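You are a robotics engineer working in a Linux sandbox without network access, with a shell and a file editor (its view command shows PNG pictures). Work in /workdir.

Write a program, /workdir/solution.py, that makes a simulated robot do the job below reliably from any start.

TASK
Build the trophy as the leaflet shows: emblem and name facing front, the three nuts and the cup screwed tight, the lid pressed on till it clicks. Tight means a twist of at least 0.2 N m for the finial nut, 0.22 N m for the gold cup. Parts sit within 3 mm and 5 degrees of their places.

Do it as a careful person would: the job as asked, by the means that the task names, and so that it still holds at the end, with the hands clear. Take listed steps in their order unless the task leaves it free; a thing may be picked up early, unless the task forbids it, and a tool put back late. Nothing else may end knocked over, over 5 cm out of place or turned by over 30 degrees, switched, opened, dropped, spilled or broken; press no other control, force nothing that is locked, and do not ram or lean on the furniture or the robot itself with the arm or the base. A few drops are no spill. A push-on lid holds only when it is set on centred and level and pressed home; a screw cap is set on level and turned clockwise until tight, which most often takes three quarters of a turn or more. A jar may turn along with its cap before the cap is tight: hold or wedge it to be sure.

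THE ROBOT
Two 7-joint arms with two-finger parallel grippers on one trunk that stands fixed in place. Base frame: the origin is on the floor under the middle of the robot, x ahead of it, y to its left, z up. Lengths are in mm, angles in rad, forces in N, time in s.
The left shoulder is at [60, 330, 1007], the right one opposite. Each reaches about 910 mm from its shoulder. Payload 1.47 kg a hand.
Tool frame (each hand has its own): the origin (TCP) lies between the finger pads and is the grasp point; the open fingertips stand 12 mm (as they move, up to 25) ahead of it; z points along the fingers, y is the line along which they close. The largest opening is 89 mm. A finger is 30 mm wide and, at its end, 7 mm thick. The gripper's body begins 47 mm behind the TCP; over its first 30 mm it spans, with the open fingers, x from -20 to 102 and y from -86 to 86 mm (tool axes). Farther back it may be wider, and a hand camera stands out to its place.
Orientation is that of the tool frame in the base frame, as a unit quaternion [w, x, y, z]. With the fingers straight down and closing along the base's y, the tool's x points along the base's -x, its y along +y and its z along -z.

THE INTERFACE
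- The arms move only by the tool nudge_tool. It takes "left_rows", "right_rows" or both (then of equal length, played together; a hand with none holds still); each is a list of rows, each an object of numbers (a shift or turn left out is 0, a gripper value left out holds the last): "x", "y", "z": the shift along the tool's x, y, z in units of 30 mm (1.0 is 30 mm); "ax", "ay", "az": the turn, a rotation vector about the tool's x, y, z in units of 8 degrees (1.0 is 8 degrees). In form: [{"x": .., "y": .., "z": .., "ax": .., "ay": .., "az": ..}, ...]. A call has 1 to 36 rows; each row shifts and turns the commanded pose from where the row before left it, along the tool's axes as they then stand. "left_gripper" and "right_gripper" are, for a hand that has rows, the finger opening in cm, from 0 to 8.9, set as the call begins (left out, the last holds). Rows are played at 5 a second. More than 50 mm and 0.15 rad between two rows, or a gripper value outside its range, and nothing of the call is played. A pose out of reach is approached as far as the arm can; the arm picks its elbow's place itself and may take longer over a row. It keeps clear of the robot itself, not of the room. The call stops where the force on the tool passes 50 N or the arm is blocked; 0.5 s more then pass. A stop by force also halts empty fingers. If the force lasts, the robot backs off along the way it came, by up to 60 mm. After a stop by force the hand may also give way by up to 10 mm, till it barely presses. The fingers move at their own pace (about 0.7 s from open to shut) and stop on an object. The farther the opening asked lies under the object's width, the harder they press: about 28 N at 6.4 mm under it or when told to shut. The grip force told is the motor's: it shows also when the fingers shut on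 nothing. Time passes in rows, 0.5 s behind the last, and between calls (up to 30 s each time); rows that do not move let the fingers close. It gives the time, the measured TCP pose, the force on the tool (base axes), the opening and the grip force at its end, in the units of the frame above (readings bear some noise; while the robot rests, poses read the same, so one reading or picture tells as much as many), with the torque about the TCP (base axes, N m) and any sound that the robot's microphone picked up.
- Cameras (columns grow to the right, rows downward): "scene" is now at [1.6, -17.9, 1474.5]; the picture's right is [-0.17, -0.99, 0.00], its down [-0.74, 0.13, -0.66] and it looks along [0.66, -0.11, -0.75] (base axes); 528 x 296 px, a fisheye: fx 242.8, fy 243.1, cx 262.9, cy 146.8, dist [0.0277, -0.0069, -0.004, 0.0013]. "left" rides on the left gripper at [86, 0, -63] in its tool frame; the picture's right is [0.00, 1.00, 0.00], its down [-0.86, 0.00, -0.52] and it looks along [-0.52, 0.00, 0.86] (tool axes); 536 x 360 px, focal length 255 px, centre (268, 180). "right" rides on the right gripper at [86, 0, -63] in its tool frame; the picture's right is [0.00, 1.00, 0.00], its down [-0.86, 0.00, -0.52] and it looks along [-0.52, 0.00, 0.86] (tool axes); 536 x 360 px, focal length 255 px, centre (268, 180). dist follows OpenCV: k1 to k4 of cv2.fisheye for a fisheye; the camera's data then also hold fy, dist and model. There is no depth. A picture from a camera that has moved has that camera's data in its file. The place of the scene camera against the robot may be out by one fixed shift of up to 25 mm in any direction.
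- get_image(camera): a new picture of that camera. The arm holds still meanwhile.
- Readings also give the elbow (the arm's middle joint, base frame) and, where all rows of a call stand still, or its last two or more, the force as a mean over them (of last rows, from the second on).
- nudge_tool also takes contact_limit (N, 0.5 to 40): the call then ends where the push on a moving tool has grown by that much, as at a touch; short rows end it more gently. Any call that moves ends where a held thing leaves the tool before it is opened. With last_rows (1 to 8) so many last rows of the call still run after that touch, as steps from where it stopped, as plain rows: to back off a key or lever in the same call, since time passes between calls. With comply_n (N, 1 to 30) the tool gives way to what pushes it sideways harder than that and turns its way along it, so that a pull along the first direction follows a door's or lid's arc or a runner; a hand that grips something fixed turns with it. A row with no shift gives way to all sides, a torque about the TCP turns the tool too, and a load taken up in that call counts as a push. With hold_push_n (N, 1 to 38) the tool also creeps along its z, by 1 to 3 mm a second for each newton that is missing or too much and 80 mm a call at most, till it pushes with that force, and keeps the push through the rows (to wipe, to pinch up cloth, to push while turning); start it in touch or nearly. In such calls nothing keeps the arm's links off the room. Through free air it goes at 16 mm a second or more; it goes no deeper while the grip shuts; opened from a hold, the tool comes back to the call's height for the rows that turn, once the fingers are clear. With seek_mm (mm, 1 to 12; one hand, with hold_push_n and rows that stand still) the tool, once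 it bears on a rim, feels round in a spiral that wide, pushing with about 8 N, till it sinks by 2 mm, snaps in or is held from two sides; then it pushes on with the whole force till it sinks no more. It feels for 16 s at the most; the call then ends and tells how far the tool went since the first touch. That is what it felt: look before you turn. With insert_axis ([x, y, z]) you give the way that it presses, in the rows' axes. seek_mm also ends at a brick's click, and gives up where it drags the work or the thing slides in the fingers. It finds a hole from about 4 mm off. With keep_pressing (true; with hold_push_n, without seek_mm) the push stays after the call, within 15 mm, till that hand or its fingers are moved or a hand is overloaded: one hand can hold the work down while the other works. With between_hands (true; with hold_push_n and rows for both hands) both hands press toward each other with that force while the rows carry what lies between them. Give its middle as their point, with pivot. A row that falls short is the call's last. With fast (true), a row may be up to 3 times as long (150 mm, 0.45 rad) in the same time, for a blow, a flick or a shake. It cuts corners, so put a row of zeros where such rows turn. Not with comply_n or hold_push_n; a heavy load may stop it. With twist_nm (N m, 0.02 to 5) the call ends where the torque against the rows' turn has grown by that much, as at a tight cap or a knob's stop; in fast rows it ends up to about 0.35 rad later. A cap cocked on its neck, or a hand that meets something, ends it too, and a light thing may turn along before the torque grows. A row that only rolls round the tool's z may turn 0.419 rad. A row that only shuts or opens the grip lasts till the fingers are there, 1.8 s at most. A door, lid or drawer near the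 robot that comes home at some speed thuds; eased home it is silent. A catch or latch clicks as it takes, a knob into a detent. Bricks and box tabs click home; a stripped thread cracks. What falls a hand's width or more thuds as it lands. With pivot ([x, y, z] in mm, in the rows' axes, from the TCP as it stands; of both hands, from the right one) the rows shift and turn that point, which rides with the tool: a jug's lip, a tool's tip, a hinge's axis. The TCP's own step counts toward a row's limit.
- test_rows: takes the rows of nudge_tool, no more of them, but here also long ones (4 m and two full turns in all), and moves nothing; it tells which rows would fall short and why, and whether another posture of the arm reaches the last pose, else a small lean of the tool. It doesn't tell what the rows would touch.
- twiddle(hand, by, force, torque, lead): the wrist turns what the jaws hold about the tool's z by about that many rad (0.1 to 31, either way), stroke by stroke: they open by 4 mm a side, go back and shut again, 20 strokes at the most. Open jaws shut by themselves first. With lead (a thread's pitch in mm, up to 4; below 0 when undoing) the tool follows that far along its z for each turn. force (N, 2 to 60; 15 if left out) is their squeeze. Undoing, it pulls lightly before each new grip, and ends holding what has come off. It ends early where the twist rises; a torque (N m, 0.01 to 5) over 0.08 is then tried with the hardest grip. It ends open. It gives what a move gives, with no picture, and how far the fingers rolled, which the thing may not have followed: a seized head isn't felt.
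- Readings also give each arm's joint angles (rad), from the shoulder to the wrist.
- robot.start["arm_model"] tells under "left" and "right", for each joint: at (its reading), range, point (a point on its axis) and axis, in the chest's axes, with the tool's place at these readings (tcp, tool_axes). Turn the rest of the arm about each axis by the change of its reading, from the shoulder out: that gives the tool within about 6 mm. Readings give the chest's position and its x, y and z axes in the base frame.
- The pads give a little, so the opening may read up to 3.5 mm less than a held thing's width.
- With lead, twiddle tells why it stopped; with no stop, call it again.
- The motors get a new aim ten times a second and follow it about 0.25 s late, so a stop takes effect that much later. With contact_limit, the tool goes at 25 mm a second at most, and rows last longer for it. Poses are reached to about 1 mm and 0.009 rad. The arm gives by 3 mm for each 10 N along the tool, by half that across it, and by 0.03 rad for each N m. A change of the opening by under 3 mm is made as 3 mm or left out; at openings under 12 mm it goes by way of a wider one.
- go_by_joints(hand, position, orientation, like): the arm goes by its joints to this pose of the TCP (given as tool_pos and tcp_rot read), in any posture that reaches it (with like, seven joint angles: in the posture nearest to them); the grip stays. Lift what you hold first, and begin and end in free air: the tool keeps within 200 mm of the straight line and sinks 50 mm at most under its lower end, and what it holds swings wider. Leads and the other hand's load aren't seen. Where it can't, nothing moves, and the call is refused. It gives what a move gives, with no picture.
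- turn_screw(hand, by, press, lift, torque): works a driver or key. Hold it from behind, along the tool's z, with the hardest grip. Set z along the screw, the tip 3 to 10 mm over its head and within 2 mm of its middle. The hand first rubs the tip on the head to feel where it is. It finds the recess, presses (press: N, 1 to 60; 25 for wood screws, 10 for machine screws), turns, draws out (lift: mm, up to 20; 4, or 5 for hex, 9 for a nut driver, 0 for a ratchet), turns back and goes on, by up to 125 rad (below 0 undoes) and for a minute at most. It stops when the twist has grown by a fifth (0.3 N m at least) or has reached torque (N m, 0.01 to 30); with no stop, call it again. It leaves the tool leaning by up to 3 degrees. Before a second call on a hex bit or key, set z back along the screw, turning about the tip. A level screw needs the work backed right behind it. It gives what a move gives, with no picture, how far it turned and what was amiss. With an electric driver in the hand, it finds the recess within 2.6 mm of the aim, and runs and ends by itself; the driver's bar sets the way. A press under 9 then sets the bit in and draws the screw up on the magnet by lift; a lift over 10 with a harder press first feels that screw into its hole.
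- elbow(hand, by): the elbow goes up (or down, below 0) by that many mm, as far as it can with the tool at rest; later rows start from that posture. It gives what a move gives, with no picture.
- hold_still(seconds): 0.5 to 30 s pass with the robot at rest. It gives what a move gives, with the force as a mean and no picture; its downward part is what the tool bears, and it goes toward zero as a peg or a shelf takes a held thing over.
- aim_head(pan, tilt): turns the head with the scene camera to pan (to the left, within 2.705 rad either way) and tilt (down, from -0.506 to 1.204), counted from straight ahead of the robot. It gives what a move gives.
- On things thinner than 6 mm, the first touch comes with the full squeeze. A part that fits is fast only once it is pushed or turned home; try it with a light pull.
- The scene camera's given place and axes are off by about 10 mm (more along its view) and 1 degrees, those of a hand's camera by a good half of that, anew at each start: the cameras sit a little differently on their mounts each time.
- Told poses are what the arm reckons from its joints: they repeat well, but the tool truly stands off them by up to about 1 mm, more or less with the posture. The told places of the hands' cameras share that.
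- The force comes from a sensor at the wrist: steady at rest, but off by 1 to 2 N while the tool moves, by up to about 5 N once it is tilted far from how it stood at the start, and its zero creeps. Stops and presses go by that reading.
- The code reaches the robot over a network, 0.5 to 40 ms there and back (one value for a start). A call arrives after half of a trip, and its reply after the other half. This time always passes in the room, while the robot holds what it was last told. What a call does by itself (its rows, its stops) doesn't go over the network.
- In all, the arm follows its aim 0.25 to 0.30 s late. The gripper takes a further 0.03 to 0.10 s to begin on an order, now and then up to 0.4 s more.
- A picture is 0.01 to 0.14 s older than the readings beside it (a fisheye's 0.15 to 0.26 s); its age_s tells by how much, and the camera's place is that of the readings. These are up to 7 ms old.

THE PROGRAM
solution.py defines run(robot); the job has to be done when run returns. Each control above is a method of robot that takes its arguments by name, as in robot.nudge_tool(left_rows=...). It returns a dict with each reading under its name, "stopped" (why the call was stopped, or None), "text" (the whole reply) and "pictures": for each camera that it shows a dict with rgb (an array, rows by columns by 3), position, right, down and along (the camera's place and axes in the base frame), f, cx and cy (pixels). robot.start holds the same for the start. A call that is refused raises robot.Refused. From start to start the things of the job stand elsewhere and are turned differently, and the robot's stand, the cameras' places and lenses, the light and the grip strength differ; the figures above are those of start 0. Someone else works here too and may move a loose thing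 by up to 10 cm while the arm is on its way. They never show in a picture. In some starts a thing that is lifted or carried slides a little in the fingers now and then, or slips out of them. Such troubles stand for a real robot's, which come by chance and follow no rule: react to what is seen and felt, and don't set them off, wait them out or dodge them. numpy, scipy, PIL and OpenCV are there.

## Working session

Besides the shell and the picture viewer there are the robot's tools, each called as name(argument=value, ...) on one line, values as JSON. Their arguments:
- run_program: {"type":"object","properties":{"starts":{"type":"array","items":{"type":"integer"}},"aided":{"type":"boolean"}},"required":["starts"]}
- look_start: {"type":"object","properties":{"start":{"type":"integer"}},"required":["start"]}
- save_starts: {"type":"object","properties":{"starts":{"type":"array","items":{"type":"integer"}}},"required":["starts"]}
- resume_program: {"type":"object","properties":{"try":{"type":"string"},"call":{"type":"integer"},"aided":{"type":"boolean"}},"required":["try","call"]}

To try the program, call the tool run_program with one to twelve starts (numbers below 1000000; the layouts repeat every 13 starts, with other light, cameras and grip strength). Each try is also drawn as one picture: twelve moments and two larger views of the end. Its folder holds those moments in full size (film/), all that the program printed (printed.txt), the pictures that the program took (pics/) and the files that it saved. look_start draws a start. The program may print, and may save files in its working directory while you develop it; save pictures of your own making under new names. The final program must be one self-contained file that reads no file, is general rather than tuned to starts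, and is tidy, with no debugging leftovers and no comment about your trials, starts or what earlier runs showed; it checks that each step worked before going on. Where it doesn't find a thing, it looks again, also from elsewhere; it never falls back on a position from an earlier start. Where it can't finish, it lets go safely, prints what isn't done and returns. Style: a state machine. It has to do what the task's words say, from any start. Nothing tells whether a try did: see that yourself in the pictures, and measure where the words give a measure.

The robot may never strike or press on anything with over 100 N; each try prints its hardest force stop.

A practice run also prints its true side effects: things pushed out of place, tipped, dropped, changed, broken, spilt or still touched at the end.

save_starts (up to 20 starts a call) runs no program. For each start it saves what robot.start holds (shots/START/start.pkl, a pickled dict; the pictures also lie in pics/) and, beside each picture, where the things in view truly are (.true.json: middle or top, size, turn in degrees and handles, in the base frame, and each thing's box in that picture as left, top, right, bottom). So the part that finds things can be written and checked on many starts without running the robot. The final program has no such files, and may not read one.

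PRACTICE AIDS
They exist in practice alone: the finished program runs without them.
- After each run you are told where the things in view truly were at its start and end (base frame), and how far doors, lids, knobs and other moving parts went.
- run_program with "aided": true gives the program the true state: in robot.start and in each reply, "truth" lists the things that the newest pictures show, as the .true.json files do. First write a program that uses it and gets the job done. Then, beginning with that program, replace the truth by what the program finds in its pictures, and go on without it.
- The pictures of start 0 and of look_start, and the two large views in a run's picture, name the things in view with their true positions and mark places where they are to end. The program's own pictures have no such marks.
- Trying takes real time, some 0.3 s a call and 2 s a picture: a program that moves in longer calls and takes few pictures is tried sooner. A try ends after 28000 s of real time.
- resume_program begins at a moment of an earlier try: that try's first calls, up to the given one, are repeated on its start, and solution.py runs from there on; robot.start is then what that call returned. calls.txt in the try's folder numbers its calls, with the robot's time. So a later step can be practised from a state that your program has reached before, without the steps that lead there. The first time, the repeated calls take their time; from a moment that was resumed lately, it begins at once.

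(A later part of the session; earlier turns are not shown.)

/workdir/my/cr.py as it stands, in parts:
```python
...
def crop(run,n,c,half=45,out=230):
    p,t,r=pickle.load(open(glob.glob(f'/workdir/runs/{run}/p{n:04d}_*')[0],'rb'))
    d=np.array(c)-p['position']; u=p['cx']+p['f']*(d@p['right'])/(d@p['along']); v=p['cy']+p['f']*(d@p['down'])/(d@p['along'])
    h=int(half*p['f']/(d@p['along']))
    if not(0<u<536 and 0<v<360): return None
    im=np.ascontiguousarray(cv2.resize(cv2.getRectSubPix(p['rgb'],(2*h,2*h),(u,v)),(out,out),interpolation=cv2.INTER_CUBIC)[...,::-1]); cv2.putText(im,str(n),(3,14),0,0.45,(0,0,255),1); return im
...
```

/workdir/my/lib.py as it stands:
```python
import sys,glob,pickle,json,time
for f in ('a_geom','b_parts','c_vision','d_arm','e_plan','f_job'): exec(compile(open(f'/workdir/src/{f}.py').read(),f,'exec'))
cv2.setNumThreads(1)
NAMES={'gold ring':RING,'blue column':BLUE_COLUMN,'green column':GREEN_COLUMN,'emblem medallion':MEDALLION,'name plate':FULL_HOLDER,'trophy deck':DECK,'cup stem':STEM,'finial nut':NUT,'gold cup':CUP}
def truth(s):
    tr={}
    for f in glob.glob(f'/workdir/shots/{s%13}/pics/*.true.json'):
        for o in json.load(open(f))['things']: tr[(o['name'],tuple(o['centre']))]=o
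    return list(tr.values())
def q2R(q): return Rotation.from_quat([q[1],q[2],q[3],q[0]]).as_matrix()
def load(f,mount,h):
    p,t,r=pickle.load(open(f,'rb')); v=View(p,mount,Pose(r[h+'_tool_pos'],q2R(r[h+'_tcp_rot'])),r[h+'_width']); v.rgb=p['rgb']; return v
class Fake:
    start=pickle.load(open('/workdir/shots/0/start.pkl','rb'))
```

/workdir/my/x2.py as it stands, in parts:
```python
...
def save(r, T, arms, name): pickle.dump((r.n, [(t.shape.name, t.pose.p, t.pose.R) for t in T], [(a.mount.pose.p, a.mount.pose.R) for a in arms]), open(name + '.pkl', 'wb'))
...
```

```bash
cd /workdir && cat src/e_plan.py
```

```text
# ---------------------------------------------------------------- the leaflet

class Grip:
    """A way to hold a part: its width there, the fingertips' height on it, and how the hand may stand to it.

    `bearings` are the hand's azimuths against the part's own axes, None if any will do.
    `square` tells that the fingers turn the part square to themselves; `play` is how far they open to let go.
    """

    def __init__(self, width, low, tilts, bearings=None, square=False, play=10):
        self.width, self.low, self.tilts = width, low, tilts
        self.bearings, self.square, self.play = bearings, square, play
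        self.opening, self.margin = min(width + 18, 89), 3  # on the way there; the least room round the hand

    def tool(self, part, azimuth, tilt):
        back, R = np.clip(tilt / 3.5, -8, 8), pointing(azimuth, tilt)
        height = self.low + (16 - abs(back)) * abs(math.sin(math.radians(tilt)))
        return Pose(part.p + height * Z - R @ (-back, 0, fingertip(self.width)), R)

    def tilted(self, tilts):
        return Grip(self.width, self.low, tilts, self.bearings, self.square, self.play)


class Clasp(Grip):
    """A way to hold a part however it lies: about a point of its axis, closing across that axis or along it.

    `lean` is how far from upright the part may be let go, and still come to stand.
    """

    def __init__(self, width, height, lean=0, bearings=range(0, 360, 15), lengthwise=False):
        super().__init__(width, height, range(-180, 180, 10), (0, 180) if lengthwise else bearings, square=True)
        self.centre, self.lean, self.axes = height * Z, lean, turn(X, 90 * lengthwise)
        self.opening = min(width + (28 if width > 50 else 16), 89)
        aside, depth = np.array(list(itertools.product((0, 6, -6, 10, -10, 13, -13, 15, -15), (10, 7, 5, 3, 1.2)))).T
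        self.offsets = np.c_[aside, 0 * aside, fingertip(width) - depth]  # where that point may lie between the pads
        self.firmness = np.minimum(16 - abs(aside), 7) + np.minimum(depth, 7)

    def narrowed(self):
        """The same hold for tight places."""
        clasp = copy.copy(self)
        clasp.opening, clasp.margin, clasp.tilts = self.width + 8, 1, range(-180, 180, 5)
        return clasp


class Pinch(Clasp):
    """A way to hold a thing askew, by whatever stands out most on two opposite sides as it lies.

    `stagger` is how far these two places lie off the line along which the fingers close.
    """

    def __init__(self, thing, azimuth):
        axes = thing.pose.R.T @ turn(Z, azimuth)
        points = thing.shape.skin @ axes
        a, b = (points[abs(points[:, 1] - end) < 0.7].mean(0) for end in (points[:, 1].min(), points[:, 1].max()))
        super().__init__(b[1] - a[1], 0, bearings=(0, 180))
        self.centre, self.axes, self.stagger = axes @ (a + b) / 2, axes, flat((b - a)[::2]) / 2
        aside, _, back = self.offsets.T
        on_pads = np.minimum(15 - abs(aside), fingertip(self.width) - back) > self.stagger
        self.offsets, self.firmness = self.offsets[on_pads], self.firmness[on_pads]


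MILD, ANY = (0, 8, 16, 24, 32), (0, 8, 16, 24, 32, 40, 44, 48, -12, -24)
GRIPS = {PLATE: Grip(4.2, 16, [0], (-90, 90), square=True),
         MEDALLION: Grip(9, 48, [0], (-90, 90), square=True, play=6),
         RING: Grip(35, 1.5, MILD),
         GREEN_COLUMN: Grip(26, 44, MILD),
         BLUE_COLUMN: Grip(26, 44, MILD),
         DECK: Grip(33.5, 12.5, MILD),
         NUT: Grip(25.7, 3, [0]),
         STEM: Grip(30.8, 1.5, MILD),
         COLLAR: Grip(29, 1.5, MILD),
         CUP: Grip(60.8, 45, [0], [*range(60, 121, 15), *range(-120, -59, 15)], play=17),
         LID: Grip(14.6, 18.5, MILD)}
SHIFTING_GRIPS = {shape: grip.tilted(ANY) for shape, grip in GRIPS.items() if shape is not PLATE}
SHIFTING_GRIPS[MEDALLION] = Grip(42, 26, ANY, (0, 180), square=True)
SHIFTING_GRIPS[CUP] = Grip(60.8, 50, ANY, [*range(45, 136, 9), *range(-135, -44, 9)])
COLUMN_CLASPS = Clasp(26, 56), Clasp(26, 42), Clasp(26, 25), Clasp(69.8, 35, lengthwise=True)
CLASPS = {PLATE: [Clasp(4.2, 26, 0, (-90, 90)), *(Clasp(80, height, 0, (0, 180)) for height in (20, 32))],
          MEDALLION: [Clasp(9, 50, 0, (-90, 90)), Clasp(42, 35.7, 10, (0, 180)), Clasp(22, 9, 10, (0, 90, 180, 270))],
          RING: [Clasp(35, 6, 50), Clasp(11.7, 6, lengthwise=True)],
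          GREEN_COLUMN: COLUMN_CLASPS,
          BLUE_COLUMN: COLUMN_CLASPS,
          DECK: [Clasp(33.5, 22.5, 10)],
          NUT: [Clasp(25.7, 7, 40)],
          STEM: [Clasp(30.8, 3, 30)],
          COLLAR: [Clasp(29, 5, 50), Clasp(9.7, 5, lengthwise=True)],
          CUP: [Clasp(60.8, 56, 10), Clasp(60.8, 64.5, 10)],
          LID: [Clasp(60.4, 6.5, 50), Clasp(14.6, 26, 20)]}


class Step:
    """One part to fit. `seat` is its place on the base; `entry` is how far above that it meets its rod, slot or thread.

    `drop` is how far above the seat the hand has to stop; `yaws` are the turns at which the part may be set on.
    """

    def __init__(self, where, shape, seat, entry, drop=0, yaws=range(-165, 166, 15), finish='slide'):
        self.name, self.shape, self.seat = f'{where} {shape.name}'.strip(), shape, np.array(seat, float)
        self.entry, self.drop, self.yaws, self.finish = entry, drop, yaws, finish


def on_rods(tier, shapes, height, **details):
    return [Step(f'{tier} {where}'.strip(), shape, rod + height * Z, ROD_TOP - height, **details)
            for where, shape, rod in zip(('rear', 'right', 'left'), shapes, RODS)]


STEPS = [Step('', PLATE, (SLOT_X, 0, SLAB_TOP), 7.5, yaws=[0], finish='slot'),
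         Step('', MEDALLION, (0, 0, SLAB_TOP), 7.5, drop=1.5, yaws=[0], finish='slot'),
         *on_rods('lower', [RING] * 3, SLAB_TOP, drop=48),
         *on_rods('', [GREEN_COLUMN, BLUE_COLUMN, BLUE_COLUMN], 41),
         *on_rods('upper', [RING] * 3, 111),
         Step('', DECK, 123 * Z, 18, yaws=(0, 120, -120)),
         *on_rods('', [NUT] * 3, DECK_TOP, drop=8.5, yaws=[160], finish='screw'),
         Step('', STEM, 147.5 * Z, 43.5),
         Step('', COLLAR, 173.3 * Z, 17.7),
         Step('', CUP, 183 * Z, 8, drop=8, yaws=[34], finish='screw'),
         Step('', LID, 244.2 * Z, 4.8, finish='press')]


# ---------------------------------------------------------------- planning

WORK = np.array([635, -56, 0])  # where the base is within an upright hand's reach, and still wholly on the table
FRONT, RIGHT, LEFT = 546, -630, 590  # the table's edges
BRINK = 125  # a part that falls nearer than this to an edge may well roll off the table
PICK_HOVER, SEAT_HOVER = 55, 14


class Bench:
    """What is known of the table: the base with the parts fitted to it, the loose things, the leaflet behind."""

    def __init__(self):
        self.table, self.base, self.fitted, self.loose = 740, None, [], []
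        self.seated = False  # the next step's part has been left at its seat
        self.drags = 0  # how often the base has been drawn toward the work place
        self.deck_shift = np.zeros(3)  # the deck has some play on the rods
        self.passing = []  # things that are about where they are taken to be, and have yet to be looked at
        self.last_held = {}  # for each kind, its pose when it last left the fingers
        self.failures = []  # the stances of plans that went wrong
        self.dead_ends = []  # the spots that were searched in vain
        self.ys = np.arange(-60, 520, 12)
        self.back = np.full(len(self.ys), 765.0)  # up to this x, the table is known to be free of the leaflet

    @property
    def step(self):
        return STEPS[len(self.fitted)]

    @property
    def complete(self):
        return len(self.fitted) == len(STEPS)

    def seat(self, step, yaw=0):
        on_deck = step.seat[2] > 120 and flat(step.seat) < 1
        return (self.base.pose @ upright(step.seat, yaw)).shifted(self.deck_shift * on_deck)

    @property
    def trophy(self):
        return [self.base] + [Thing(step.shape, self.seat(step)) for step in self.fitted] if self.base else []

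    @property
    def on_seat(self):
        return [Thing(self.step.shape, self.seat(self.step, self.step.yaws[0]))] if self.seated else []

    @property
    def known(self):
        return self.trophy + self.on_seat + self.loose

    def solids(self, things=None):
        return [points for thing in (self.known if things is None else things) for points in thing.solids]

    def obstacles(self, without=None):
        leaflet = [np.c_[self.back + 0.55 * h, self.ys, np.full(len(self.ys), self.table + h)]
                   for h in range(0, 300, 12)]
        handles = [way for part in self.trophy + self.on_seat if part.shape is CUP for way in all_ways_round(part, 20)]
        things = self.known + self.passing + handles
        return np.vstack(leaflet + [thing.skin for thing in things if thing is not without])

    def surroundings(self, thing):
        """The obstacles that rise above the level on which a thing rests."""
        points = self.obstacles(thing)
        return points[points[:, 2] > thing.bottom + 0.2]

    def depth(self, y):
        """The x up to which the table is known to be free of the leaflet."""
        return np.interp(y, self.ys, self.back, left=2000)

    def missing(self):
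        """The kinds of which not every one is accounted for."""
        shapes = [thing.shape for thing in self.trophy + self.loose]
        return [kind for kind, count in KIT.items() if shapes.count(kind) < count]

    def lacking(self):
        return [kind for kind in self.missing() if kind is not HOLDER]

    def add(self, thing):
        """Takes over a thing that has been found; says whether one of its kind was missing."""
        x, y, _ = thing.middle
        if thing.shape is FULL_HOLDER:
            return self.add(Thing(HOLDER, thing.pose)) and self.add(Thing(PLATE, thing.pose.shifted(6 * Z)))
        if thing.shape not in self.missing() or not (FRONT - 15 < x < 1000 and RIGHT < y < LEFT + 90):
            return False
        if self.in_holder(thing):
            thing.pose.p[2] = self.table + 6
        for level in self.table + SLAB_TOP, self.table + DECK_TOP:
            if abs(thing.bottom - level) < 3:
                thing.pose = thing.pose.shifted((level - thing.bottom) * Z)
        if thing.shape is PLATE and thing.pose.lean > 45 and PLATE in self.last_held:  # it topples over its long edge
            thing = max(thing, thing.flipped(X), key=lambda plate: plate.pose.R[:, 1] @ self.last_held[PLATE].R[:, 1])
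        if thing.shape is BASE:
            self.base = thing
        else:
            self.loose.append(thing)
            self.back = np.maximum(self.back, x + 25 - 0.35 * abs(self.ys - y))
        return True

    def in_holder(self, thing):
        return thing.shape is PLATE and thing.pose.lean < 1 and any(
            flat(thing.pose.p - holder.pose.p) < 6 for holder in self.spares(HOLDER))

    def confirm(self, views, thing, covers=()):
        """Says whether the views show a loose thing at its place, and sets that place right if so."""
        if not self.in_holder(thing):
            return shows(views, thing, covers)
        whole = Thing(FULL_HOLDER, thing.pose.shifted(-6 * Z))
        there = shows(views, whole, covers)
        thing.pose = whole.pose.shifted(6 * Z)
        return there

    def forget(self, thing):
        self.loose = [other for other in self.loose if other is not thing]

    def doubt(self, thing):
        """Has a loose thing looked for anew."""
        if thing in self.loose:
            self.forget(thing)
            self.passing = [thing]

    def review(self, views):
        """Drops the things that the views no longer show, and adds the missing ones that can only stand upright."""
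        known = self.known

        def stays(thing):
            others = [other for other in known if other is not thing and other.shape not in (BASE, DECK, HOLDER)]
            return self.confirm(views, thing, self.solids(others))

        self.loose = list(filter(stays, self.loose))
        if self.base and not self.fitted and not self.seated and not stays(self.base):
            self.base = None
        kinds = [kind for kind in self.missing() if kind in (BASE, HOLDER)] if known else LAID_OUT
        if HOLDER in kinds and PLATE in self.missing():
            kinds.append(FULL_HOLDER)
        for thing in survey(views, kinds, self.table, coloured_solids(self.trophy + self.loose)):
            self.add(thing)

    def resting_places(self):
        """Points just above the table, and all over the trophy."""
        table = box(np.arange(FRONT - 5, 960, 5), np.arange(RIGHT, LEFT + 90, 5), self.table + np.array([3, 12, 21]))
        span = np.arange(-100, 101, 5)
        return np.vstack([table, self.base.pose(box(span, span, np.arange(33, 160, 9)))])

    def spares(self, shape):
        return [thing for thing in self.loose if thing.shape is shape]

    def fallen(self):
        return [thing for thing in self.loose if thing.pose.lean > 1 or thing.pose.p[2] > self.table + 8]

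    def neighbours(self, thing):
        """The loose things that stand close to this one, the nearest first."""
        tree = cKDTree(thing.skin[:, :2])
        gaps = {other: tree.query(other.skin[:, :2])[0].min() for other in self.loose if other is not thing}
        return sorted((other for other in gaps if gaps[other] < 40), key=gaps.get)

    def zone(self, centre, radius):
        """A round patch of the table, short of the leaflet."""
        points = lathe((radius, self.table), at=centre * (1, 1, 0))
        points[:, 0] = np.minimum(points[:, 0], self.depth(points[:, 1]))
        return points

    @property
    def base_placed(self):
        """Whether the base stands near enough to the work place; the last few millimetres are hard to take out."""
        off = max(flat((self.base.pose.p - WORK) * (1, 0.5, 0)), abs(self.base.pose.yaw))
        return bool(self.fitted) or off < min(2 + self.drags, 6)

    def sweep(self):
        """The corners of the base where it stands and at the work place."""
        corners = box((-88, 82), (-81, 81), [0])
        return np.vstack([self.base.pose(corners), corners + WORK + self.table * Z])

    def sweep_gap(self, points):
        sides = ConvexHull(self.sweep()[:, :2]).equations
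        return (points[..., :2] @ sides[:, :2].T + sides[:, 2]).max(-1)

    def in_the_way(self):
        """The loose things that the base would push, or that would be hard to take from beside the trophy."""
        return [thing for thing in self.loose if self.sweep_gap(thing.skin).min() < (-2 if thing.shape is DECK else 10)
                or flat(thing.pose.p - WORK) < 138]

    def free_spots(self, thing, arm):
        """Places for a thing that leave room round it and that the arm reaches with an upright hand, the best first."""
        radius = thing.shape.radius
        spots = box(np.arange(FRONT, 780, 15), np.arange(RIGHT, 500, 15), [self.table])
        to_edge = np.minimum(spots[:, 0] - FRONT, spots[:, 1] - RIGHT)
        gaps = np.minimum(cKDTree(self.obstacles(thing)[:, :2]).query(spots[:, :2])[0], to_edge) - radius
        merits = np.minimum(gaps, 45) + 0.3 * np.minimum(to_edge, BRINK)
        merits -= 0.05 * np.linalg.norm(spots - thing.pose.p, axis=1)
        apart = (np.linalg.norm((spots - WORK)[:, :2], axis=1) > 150 + radius) & (self.sweep_gap(spots) > 35 + radius)
        for i in np.argsort(-merits):
            if apart[i] and gaps[i] > 15 and arm.slack(Pose(spots[i] + 150 * Z, pointing(0))) > 15:
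                yield spots[i]

    def off_the_brink(self, arm, start):
        """The pose to which a held part can be drawn back from the table's front edge on a clear, level way."""
        points, best = self.obstacles(), start
        tree = cKDTree(points)

        def clear(pose):
            part = Thing(arm.load.shape, pose @ arm.load.pose)
            return (part.middle[0] < FRONT + BRINK and min(arm.slack(pose), arm.slack(pose.shifted(100 * Z))) > 5
                    and min(arm.room(pose, arm.opening, points), tree.query(part.skin)[0].min()) > 10)

        for angle in 0, -25, 25, -50, 50:
            way = (start.shifted(distance * turn(Z, angle) @ X) for distance in range(8, BRINK, 8))
            best = max([best, *itertools.takewhile(clear, way)], key=lambda p: p.p[0] - 0.3 * flat(p.p - start.p))
        return best

    def route(self, arm, goal, opening):
        """The lowest clear way to a pose, as the poses of its rise and those of the rest."""
        points = self.obstacles()
        tree = cKDTree(points) if arm.load else None
        hanging = arm.load.skin if arm.load else box((-16, 16), (-50, 50), [25])

        def gap(poses, width):
            gaps = [arm.room(pose, width, points) for pose in poses]
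            gaps += [tree.query(pose(hanging), distance_upper_bound=25)[0].min() for pose in poses if tree]
            return min(gaps, default=25)

        best, tried = (4, None), None
        for height in range(40 if arm.load else 85, 400, 15):
            lifts = [max(self.table + height - end(hanging)[:, 2].min(), 0) for end in (arm.aim, goal)]
            if lifts == tried:
                continue
            tried, first, last = lifts, arm.aim.shifted(lifts[0] * Z), goal.shifted(lifts[1] * Z)
            rise, over, fall = ([arm.within_reach(pose) for pose in arm.line(b, step, a)] if needed else []
                                for a, b, step, needed in ((arm.aim, first, 22, lifts[0]), (first, last, 30, True),
                                                           (last, goal, 22, lifts[1])))
            least = min(gap(over, max(opening, arm.opening)), gap(rise, arm.opening) + 9, gap(fall, opening) + 9)
            if least > best[0]:
                best = least, (rise, over + fall)
            if least > 12:
                break
        if best[1] is None:
            raise Trouble(f'there is no clear way for the {arm.name} hand')
        return best[1]


class Plan:
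    """How an arm takes a thing, and where it takes it: to a step's seat, or to a spot on the table in some attitude."""

    def __init__(self, arm, thing, grip, tool, attitude=np.eye(3)):
        self.arm, self.thing, self.grip, self.attitude = arm, thing, grip, attitude
        self.step = self.place = None
        any_way_round = not thing.shape.period and not isinstance(grip, Clasp)
        self.facing = upright((0, 0, 0), (azimuth_of(tool) - thing.pose.yaw) * any_way_round)
        self.hold = tool.inverse @ self.part
        self.stance = thing.shape, arm, round(tilt_of(tool.R) / 8), round(azimuth_of(tool) / 30)

    @property
    def part(self):
        """The part's pose where it is; a round one that stands counts as facing the hand's way."""
        return self.thing.pose @ self.facing

    @property
    def tool(self):
        return self.part @ self.hold.inverse

    @property
    def manner(self):
        """What all plans share that hold the part alike."""
        return self.arm, self.thing.shape, *np.round(self.hold.R, 2).flat


def feasible(bench, options):
    """Of the options (effort, plan), those within reach: the ones with ample room first, and among them the easiest."""
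    rated = []
    for effort, plan in options:
        arm, tool = plan.arm, plan.tool
        slack = min(arm.slack(tool), arm.slack(tool.shifted(PICK_HOVER * Z)))
        if slack > 1:
            effort += (0.08 * abs(azimuth_of(tool) - arm.radial(tool.p)) + max(12 - slack, 0)
                       + 0.05 * abs(tool.p[1] - arm.shoulder[1]) + 0.1 * flat(plan.part.p - WORK)
                       + 5 * bench.failures.count(plan.stance))
            rated.append((effort, plan))
    obstacles, tight = functools.cache(bench.surroundings), []
    for _, plan in sorted(rated, key=lambda entry: entry[0]):
        tools = [plan.tool.shifted(h * Z) for h in (0, 28, PICK_HOVER)]
        gap = min(plan.arm.room(tool, plan.grip.opening, obstacles(plan.thing)) for tool in tools)
        if gap > 13:
            yield plan
        elif gap > plan.grip.margin:
            tight.append((gap - bench.failures.count(plan.stance), plan))
    for _, plan in sorted(tight, key=lambda entry: -entry[0]):
        yield plan


def picks(arms, things, grip):
    """The options for taking one of these standing things."""
    for thing, arm, tilt in itertools.product(things, arms, grip.tilts):
        for azimuth in [thing.pose.yaw + b for b in grip.bearings] if grip.bearings else range(-165, 166, 15):
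            yield abs(tilt), Plan(arm, thing, grip, grip.tool(thing.pose, azimuth, tilt))


def rightings(bench, arms, thing, clasps, lean):
    """The options for taking a fallen thing so that it can be set down with this lean; with none, it is to stand."""
    shape, points, floor, stand = thing.shape, thing.skin, thing.bottom, lean < 1

    def passes(tool, clasp):
        return clearance(tool, clasp.width + 8, points) > 0.5 and all(
            clearance(tool.shifted(h * Z), clasp.opening, points) > 1.5 for h in (0, 10, 20, 35))

    for clasp in clasps:
        for aside, angle in itertools.product(clasp.bearings, clasp.tilts):
            grasp = clasp.axes @ pointing(aside, angle)  # the tool's axes in the part's
            first = thing.pose.R @ grasp
            if abs(first[2, 1]) > 0.55 or not -36 < tilt_of(first) < 82:
                continue
            ways = {}
            for last in (pointing(0, tilt) for tilt in range(-30, 81, 10)):
                place = laid(shape, bench.table * Z, last @ grasp.T)
                if place.lean > clasp.lean + 1 if stand else abs(place.lean - lean) > 6:
                    continue
                effort = (tilt_of(first) ** 2 + tilt_of(last) ** 2) / 150
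                effort += 0.3 * place.lean * stand + 60 * abs(first[2, 1])
                spare = np.min([pose(clasp.centre)[2] - clasp.offsets @ R[2] - underhang(R, clasp.width) - level
                                for pose, R, level in ((thing.pose, first, floor), (place, last, bench.table))], 0)
                for i in np.flatnonzero(spare > 0.4):
                    way = effort - 3 * clasp.firmness[i], i, place.R
                    ways[clasp.offsets[i, 0]] = min(way, ways.get(clasp.offsets[i, 0], way), key=lambda w: w[0])
            for effort, i, attitude in sorted(ways.values(), key=lambda w: w[0]):
                tool = Pose(thing.pose(clasp.centre) - first @ clasp.offsets[i], first)
                if passes(tool, clasp):
                    yield from ((effort, Plan(arm, thing, clasp, tool, attitude)) for arm in arms)
                    break


def landing(arm, hold, opening, places, heights, obstacles):
    """The best of these poses for a held part that has to pass through the heights above it; None if none will do."""
    best = -np.inf, None
    for place in places:
        tools = [(place @ hold.inverse).shifted(h * Z) for h in heights]
        slack = min(map(arm.slack, tools))
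        if slack > 0:
            gap = min(arm.room(tool, opening, obstacles) for tool in tools)
            merit = min(gap, 12) + min(slack, 12) / 2 - 0.03 * abs(azimuth_of(tools[0]) - arm.radial(place.p))
            if gap > 1 and merit > best[0]:
                best = merit, place
    return best[1]


def first_with_place(plans, place_for):
    """The first of the plans for which a place is found; None if there is none."""
    failed = set()
    for plan in plans:
        if plan.manner not in failed:
            plan.place = place_for(plan)
            if plan.place:
                return plan
            failed.add(plan.manner)
    return None


def plan_step(bench, arms, step, spares):
    """A plan that takes a spare part straight to the step's seat."""
    grip, seats = GRIPS[step.shape], [bench.seat(step, yaw) for yaw in step.yaws]

    def seat_for(plan):
        plan.step = step
        return landing(plan.arm, plan.hold, grip.width + grip.play, seats, (step.drop, step.entry + SEAT_HOVER),
                       bench.obstacles(plan.thing))

    def wound_back(options):  # the wrist needs room to turn the part, and should have it from the time it takes it
        for effort, plan in options:
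            azimuth = plan.hold.inverse.yaw + step.yaws[0]
            if azimuth > 0:
                yield effort + 0.15 * abs(azimuth - azimuth_of(plan.tool)), plan

    options = picks(arms, spares, grip)
    return first_with_place(feasible(bench, wound_back(options) if step.finish == 'screw' else options), seat_for)


def spot_for(bench, arms, plan):
    """Where the plan's part can be set down, handy for what is to be done with it next; None if nowhere."""
    arm, thing, obstacles = plan.arm, plan.thing, bench.obstacles(plan.thing)
    home = arms[1] if thing.shape in (DECK, NUT, STEM, COLLAR, CUP, LID) else arms[0]

    def any_way(*_):
        return range(-180, 180, 20)

    def top_aside(spot, user):  # the top of a lying part points to where a hand can lean over to take it
        hands = [Pose(spot + 25 * Z, pointing(user.radial(spot) + aside, -30))
                 for aside in (-100, -70, -40, 40, 70, 100)]
        return [azimuth_of(hand) - bearing(plan.attitude[:, 2]) for hand in hands
                if user.slack(hand.shifted(70 * Z)) > 5 and user.room(hand, 89, obstacles) > 10]

    users = [home] + [arm] * (isinstance(plan.grip, Clasp) and arm is not home)
    for yaws, user in itertools.product([top_aside] * (Pose(R=plan.attitude).lean > 60) + [any_way], users):
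        for spot in itertools.islice(bench.free_spots(thing, user), 50):
            places = [laid(thing.shape, spot, turn(Z, yaw) @ plan.attitude) for yaw in yaws(spot, user)]
            place = landing(arm, plan.hold, plan.grip.opening, places, (0, PICK_HOVER), obstacles)
            if place:
                return place
    return None


def plan_shift(bench, arms, things):
    """A plan that sets one of these standing things down at a handier place."""
    plans = (plan for thing in things if thing.shape in SHIFTING_GRIPS and thing not in bench.fallen()
             for plan in feasible(bench, picks(arms, [thing], SHIFTING_GRIPS[thing.shape])))
    return first_with_place(plans, functools.partial(spot_for, bench, arms))


def plan_clasping(bench, arms, thing, clasps, leans):
    plans = (plan for lean in leans for variants in (clasps, map(Clasp.narrowed, clasps))
             for plan in feasible(bench, rightings(bench, arms, thing, variants, lean)))
    return first_with_place(plans, functools.partial(spot_for, bench, arms))


def plan_righting(bench, arms, thing):
    """A plan that stands a fallen thing up, or else lays it down so that it can be stood up next."""
    lean = thing.pose.lean
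    return plan_clasping(bench, arms, thing, CLASPS[thing.shape], (0, lean if abs(lean - 90) < 20 else 90))


def plan_freeing(bench, arms, thing):
    """A plan that makes room round a thing: its neighbours go, or else the thing itself, just as it lies."""
    pinches = [Pinch(thing, azimuth) for azimuth in range(0, 180, 10)
               if np.ptp(thing.skin @ turn(Z, azimuth) @ Y) < 78]
    firm = [pinch for pinch in pinches if pinch.stagger < 0.27 * pinch.width]
    return (plan_shift(bench, arms, bench.neighbours(thing))
            or plan_clasping(bench, arms, thing, firm, [thing.pose.lean]))
```

```bash
cd /workdir/runs/065_start181 && sed -n 216,262p calls.txt | tr '\n' ';' ; python3 -c "
from PIL import Image
fs=['235_left','237_left','244_left','260_left','265_left','303_right','305_right','307_right']
import os
ims=[Image.open('pics/%s.png'%f) for f in fs[:6]]
W=Image.new('RGB',(536*3,720))
for i,im in enumerate(ims): W.paste(im,(536*(i%3),360*(i//3)))
W.save('/workdir/my/v.png')
"
```

```text
216 359.9 s nudge_tool;217 360.6 s nudge_tool;218 362.2 s nudge_tool;219 362.9 s nudge_tool;220 364.5 s nudge_tool;221 365.3 s nudge_tool;222 366.9 s nudge_tool;223 367.9 s nudge_tool;224 369.2 s nudge_tool;225 370.5 s nudge_tool;226 370.5 s get_image;227 371.3 s nudge_tool;228 375.1 s nudge_tool;229 375.1 s get_image;230 377.7 s nudge_tool;231 377.7 s get_image;232 380.3 s nudge_tool;233 380.3 s get_image;234 385.1 s nudge_tool;235 385.2 s get_image;236 387.9 s nudge_tool;237 387.9 s get_image;238 389.6 s nudge_tool;239 389.6 s get_image;240 392.0 s nudge_tool;241 394.5 s nudge_tool;242 394.5 s get_image;243 397.1 s nudge_tool;244 397.1 s get_image;245 400.5 s nudge_tool;246 400.5 s get_image;247 405.4 s nudge_tool;248 405.4 s get_image;249 408.1 s nudge_tool;250 408.1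 s get_image;251 409.8 s nudge_tool;252 409.8 s get_image;253 413.8 s nudge_tool;254 413.8 s get_image;255 417.8 s nudge_tool;256 417.8 s get_image;257 421.6 s nudge_tool;258 421.6 s get_image;259 438.2 s nudge_tool;260 438.2 s get_image;261 440.6 s nudge_tool;262 440.6 s get_image;
```

View /workdir/my/v.png

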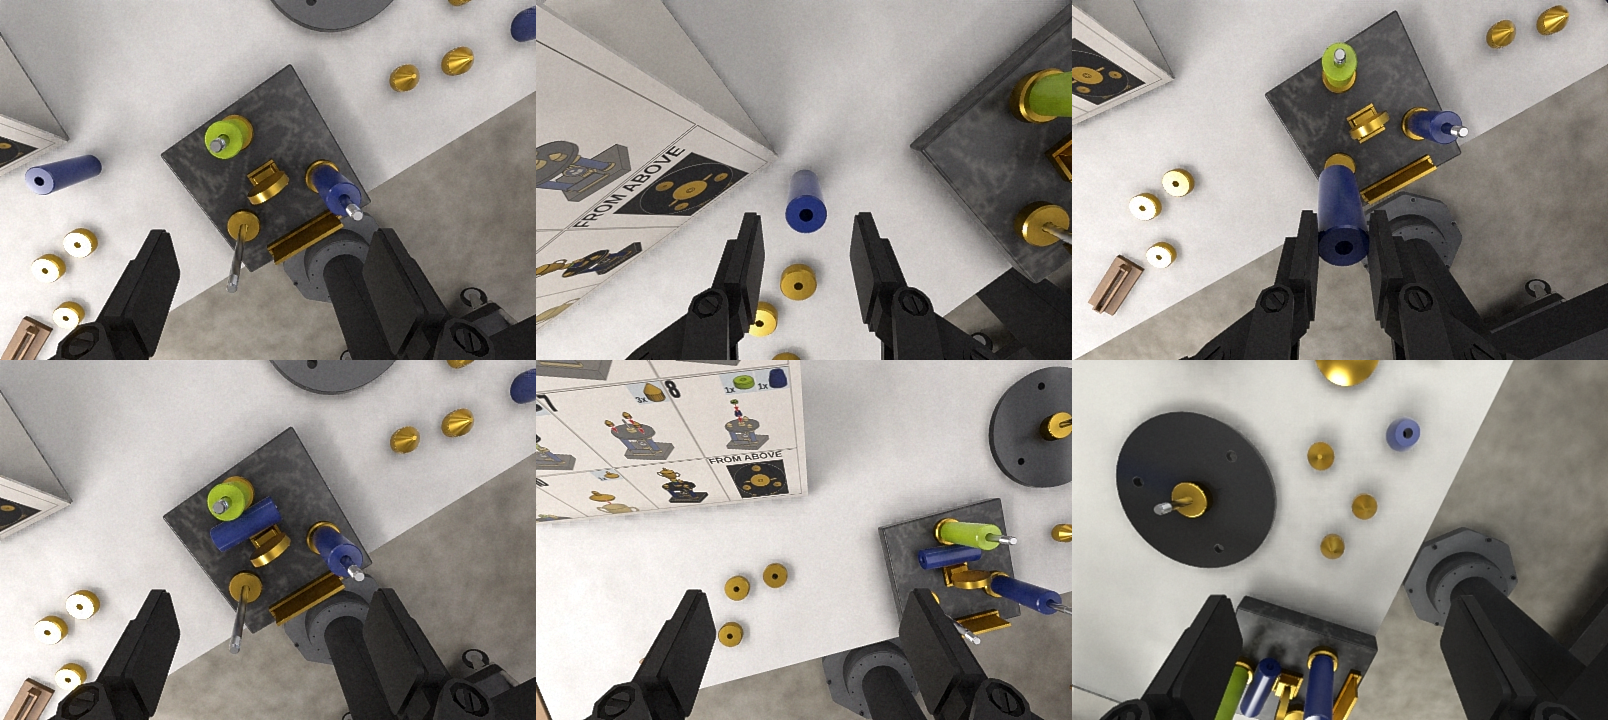

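```bash
cd /workdir/runs/065_start181 && cat ../../my/t53.py | head -50; cat pics/244_left.json; echo; cat pics/223_left.json; echo; python3 -c "
from PIL import Image
fs=['206_left','223_left','244_left']
ims=[Image.open('pics/%s.png'%f).crop((150,80,390,340)).resize((480,520),Image.LANCZOS) for f in fs[:6]]
W=Image.new('RGB',(480*3,520))
for i,im in enumerate(ims): W.paste(im,(480*(i%3),0))
W.save('/workdir/my/v.png')
"
```

```text
import lib; from lib import *
CAM=Pose((86,0,-63),np.c_[(0,1,0),(-0.857,0,-0.515),(-0.515,0,0.857)])
def views_of(run,ns,mount,hand='left'):
    out=[]
    for n in ns:
        f=f'/workdir/runs/{run}/pics/{n:03d}_{hand}'; pic=json.load(open(f+'.json')); pic['rgb']=cv2.imread(f+'.png')[...,::-1].copy()
        tool=Pose(pic['position'],np.c_[pic['right'],pic['down'],pic['along']])@CAM.inverse
        out.append(View(pic,mount,tool,89))
    return out
if __name__=='__main__':
    run='064_start169'; m=Mount(); V=views_of(run,[5,7,10,12,15,17],m); b=Bench(); b.table=calibrate(V,740); print(b.table)
    m2=Mount(); V2=views_of(run,[21,24,26,29,31,33],m2,'right'); b.table=calibrate(V2,b.table); b.review(V+V2); print(b.table,[(t.shape.name,t.middle.round()) for t in b.loose if t.middle[1]>0])
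    b.forget([t for t in b.loose if flat(t.middle-(610,43,0))<9][0])
    for ns in (100,104,108),(125,128,132),(149,152,156),(172,176,179):
        t=examine(views_of(run,ns,m),np.array([681,180,746.]),b.lacking(),b.known,b.table,0.55); print(t.shape.name,t.middle.round(1),t.pose.lean,t.bottom)
{"position": [660.9, -35.7, 1053.7], "right": [-0.5103, -0.86, -0.0033], "down": [-0.8312, 0.4922, 0.2584], "along": [-0.2206, 0.1346, -0.966], "f": 254.8, "cx": 268.0, "cy": 180.0, "age_s": 0.031}
{"position": [660.7, -156.7, 1039.5], "right": [-0.7123, -0.7019, 0.0025], "down": [-0.6452, 0.6561, 0.3916], "along": [-0.2764, 0.2773, -0.9202], "f": 254.8, "cx": 268.0, "cy": 180.0, "age_s": 0.035}
```

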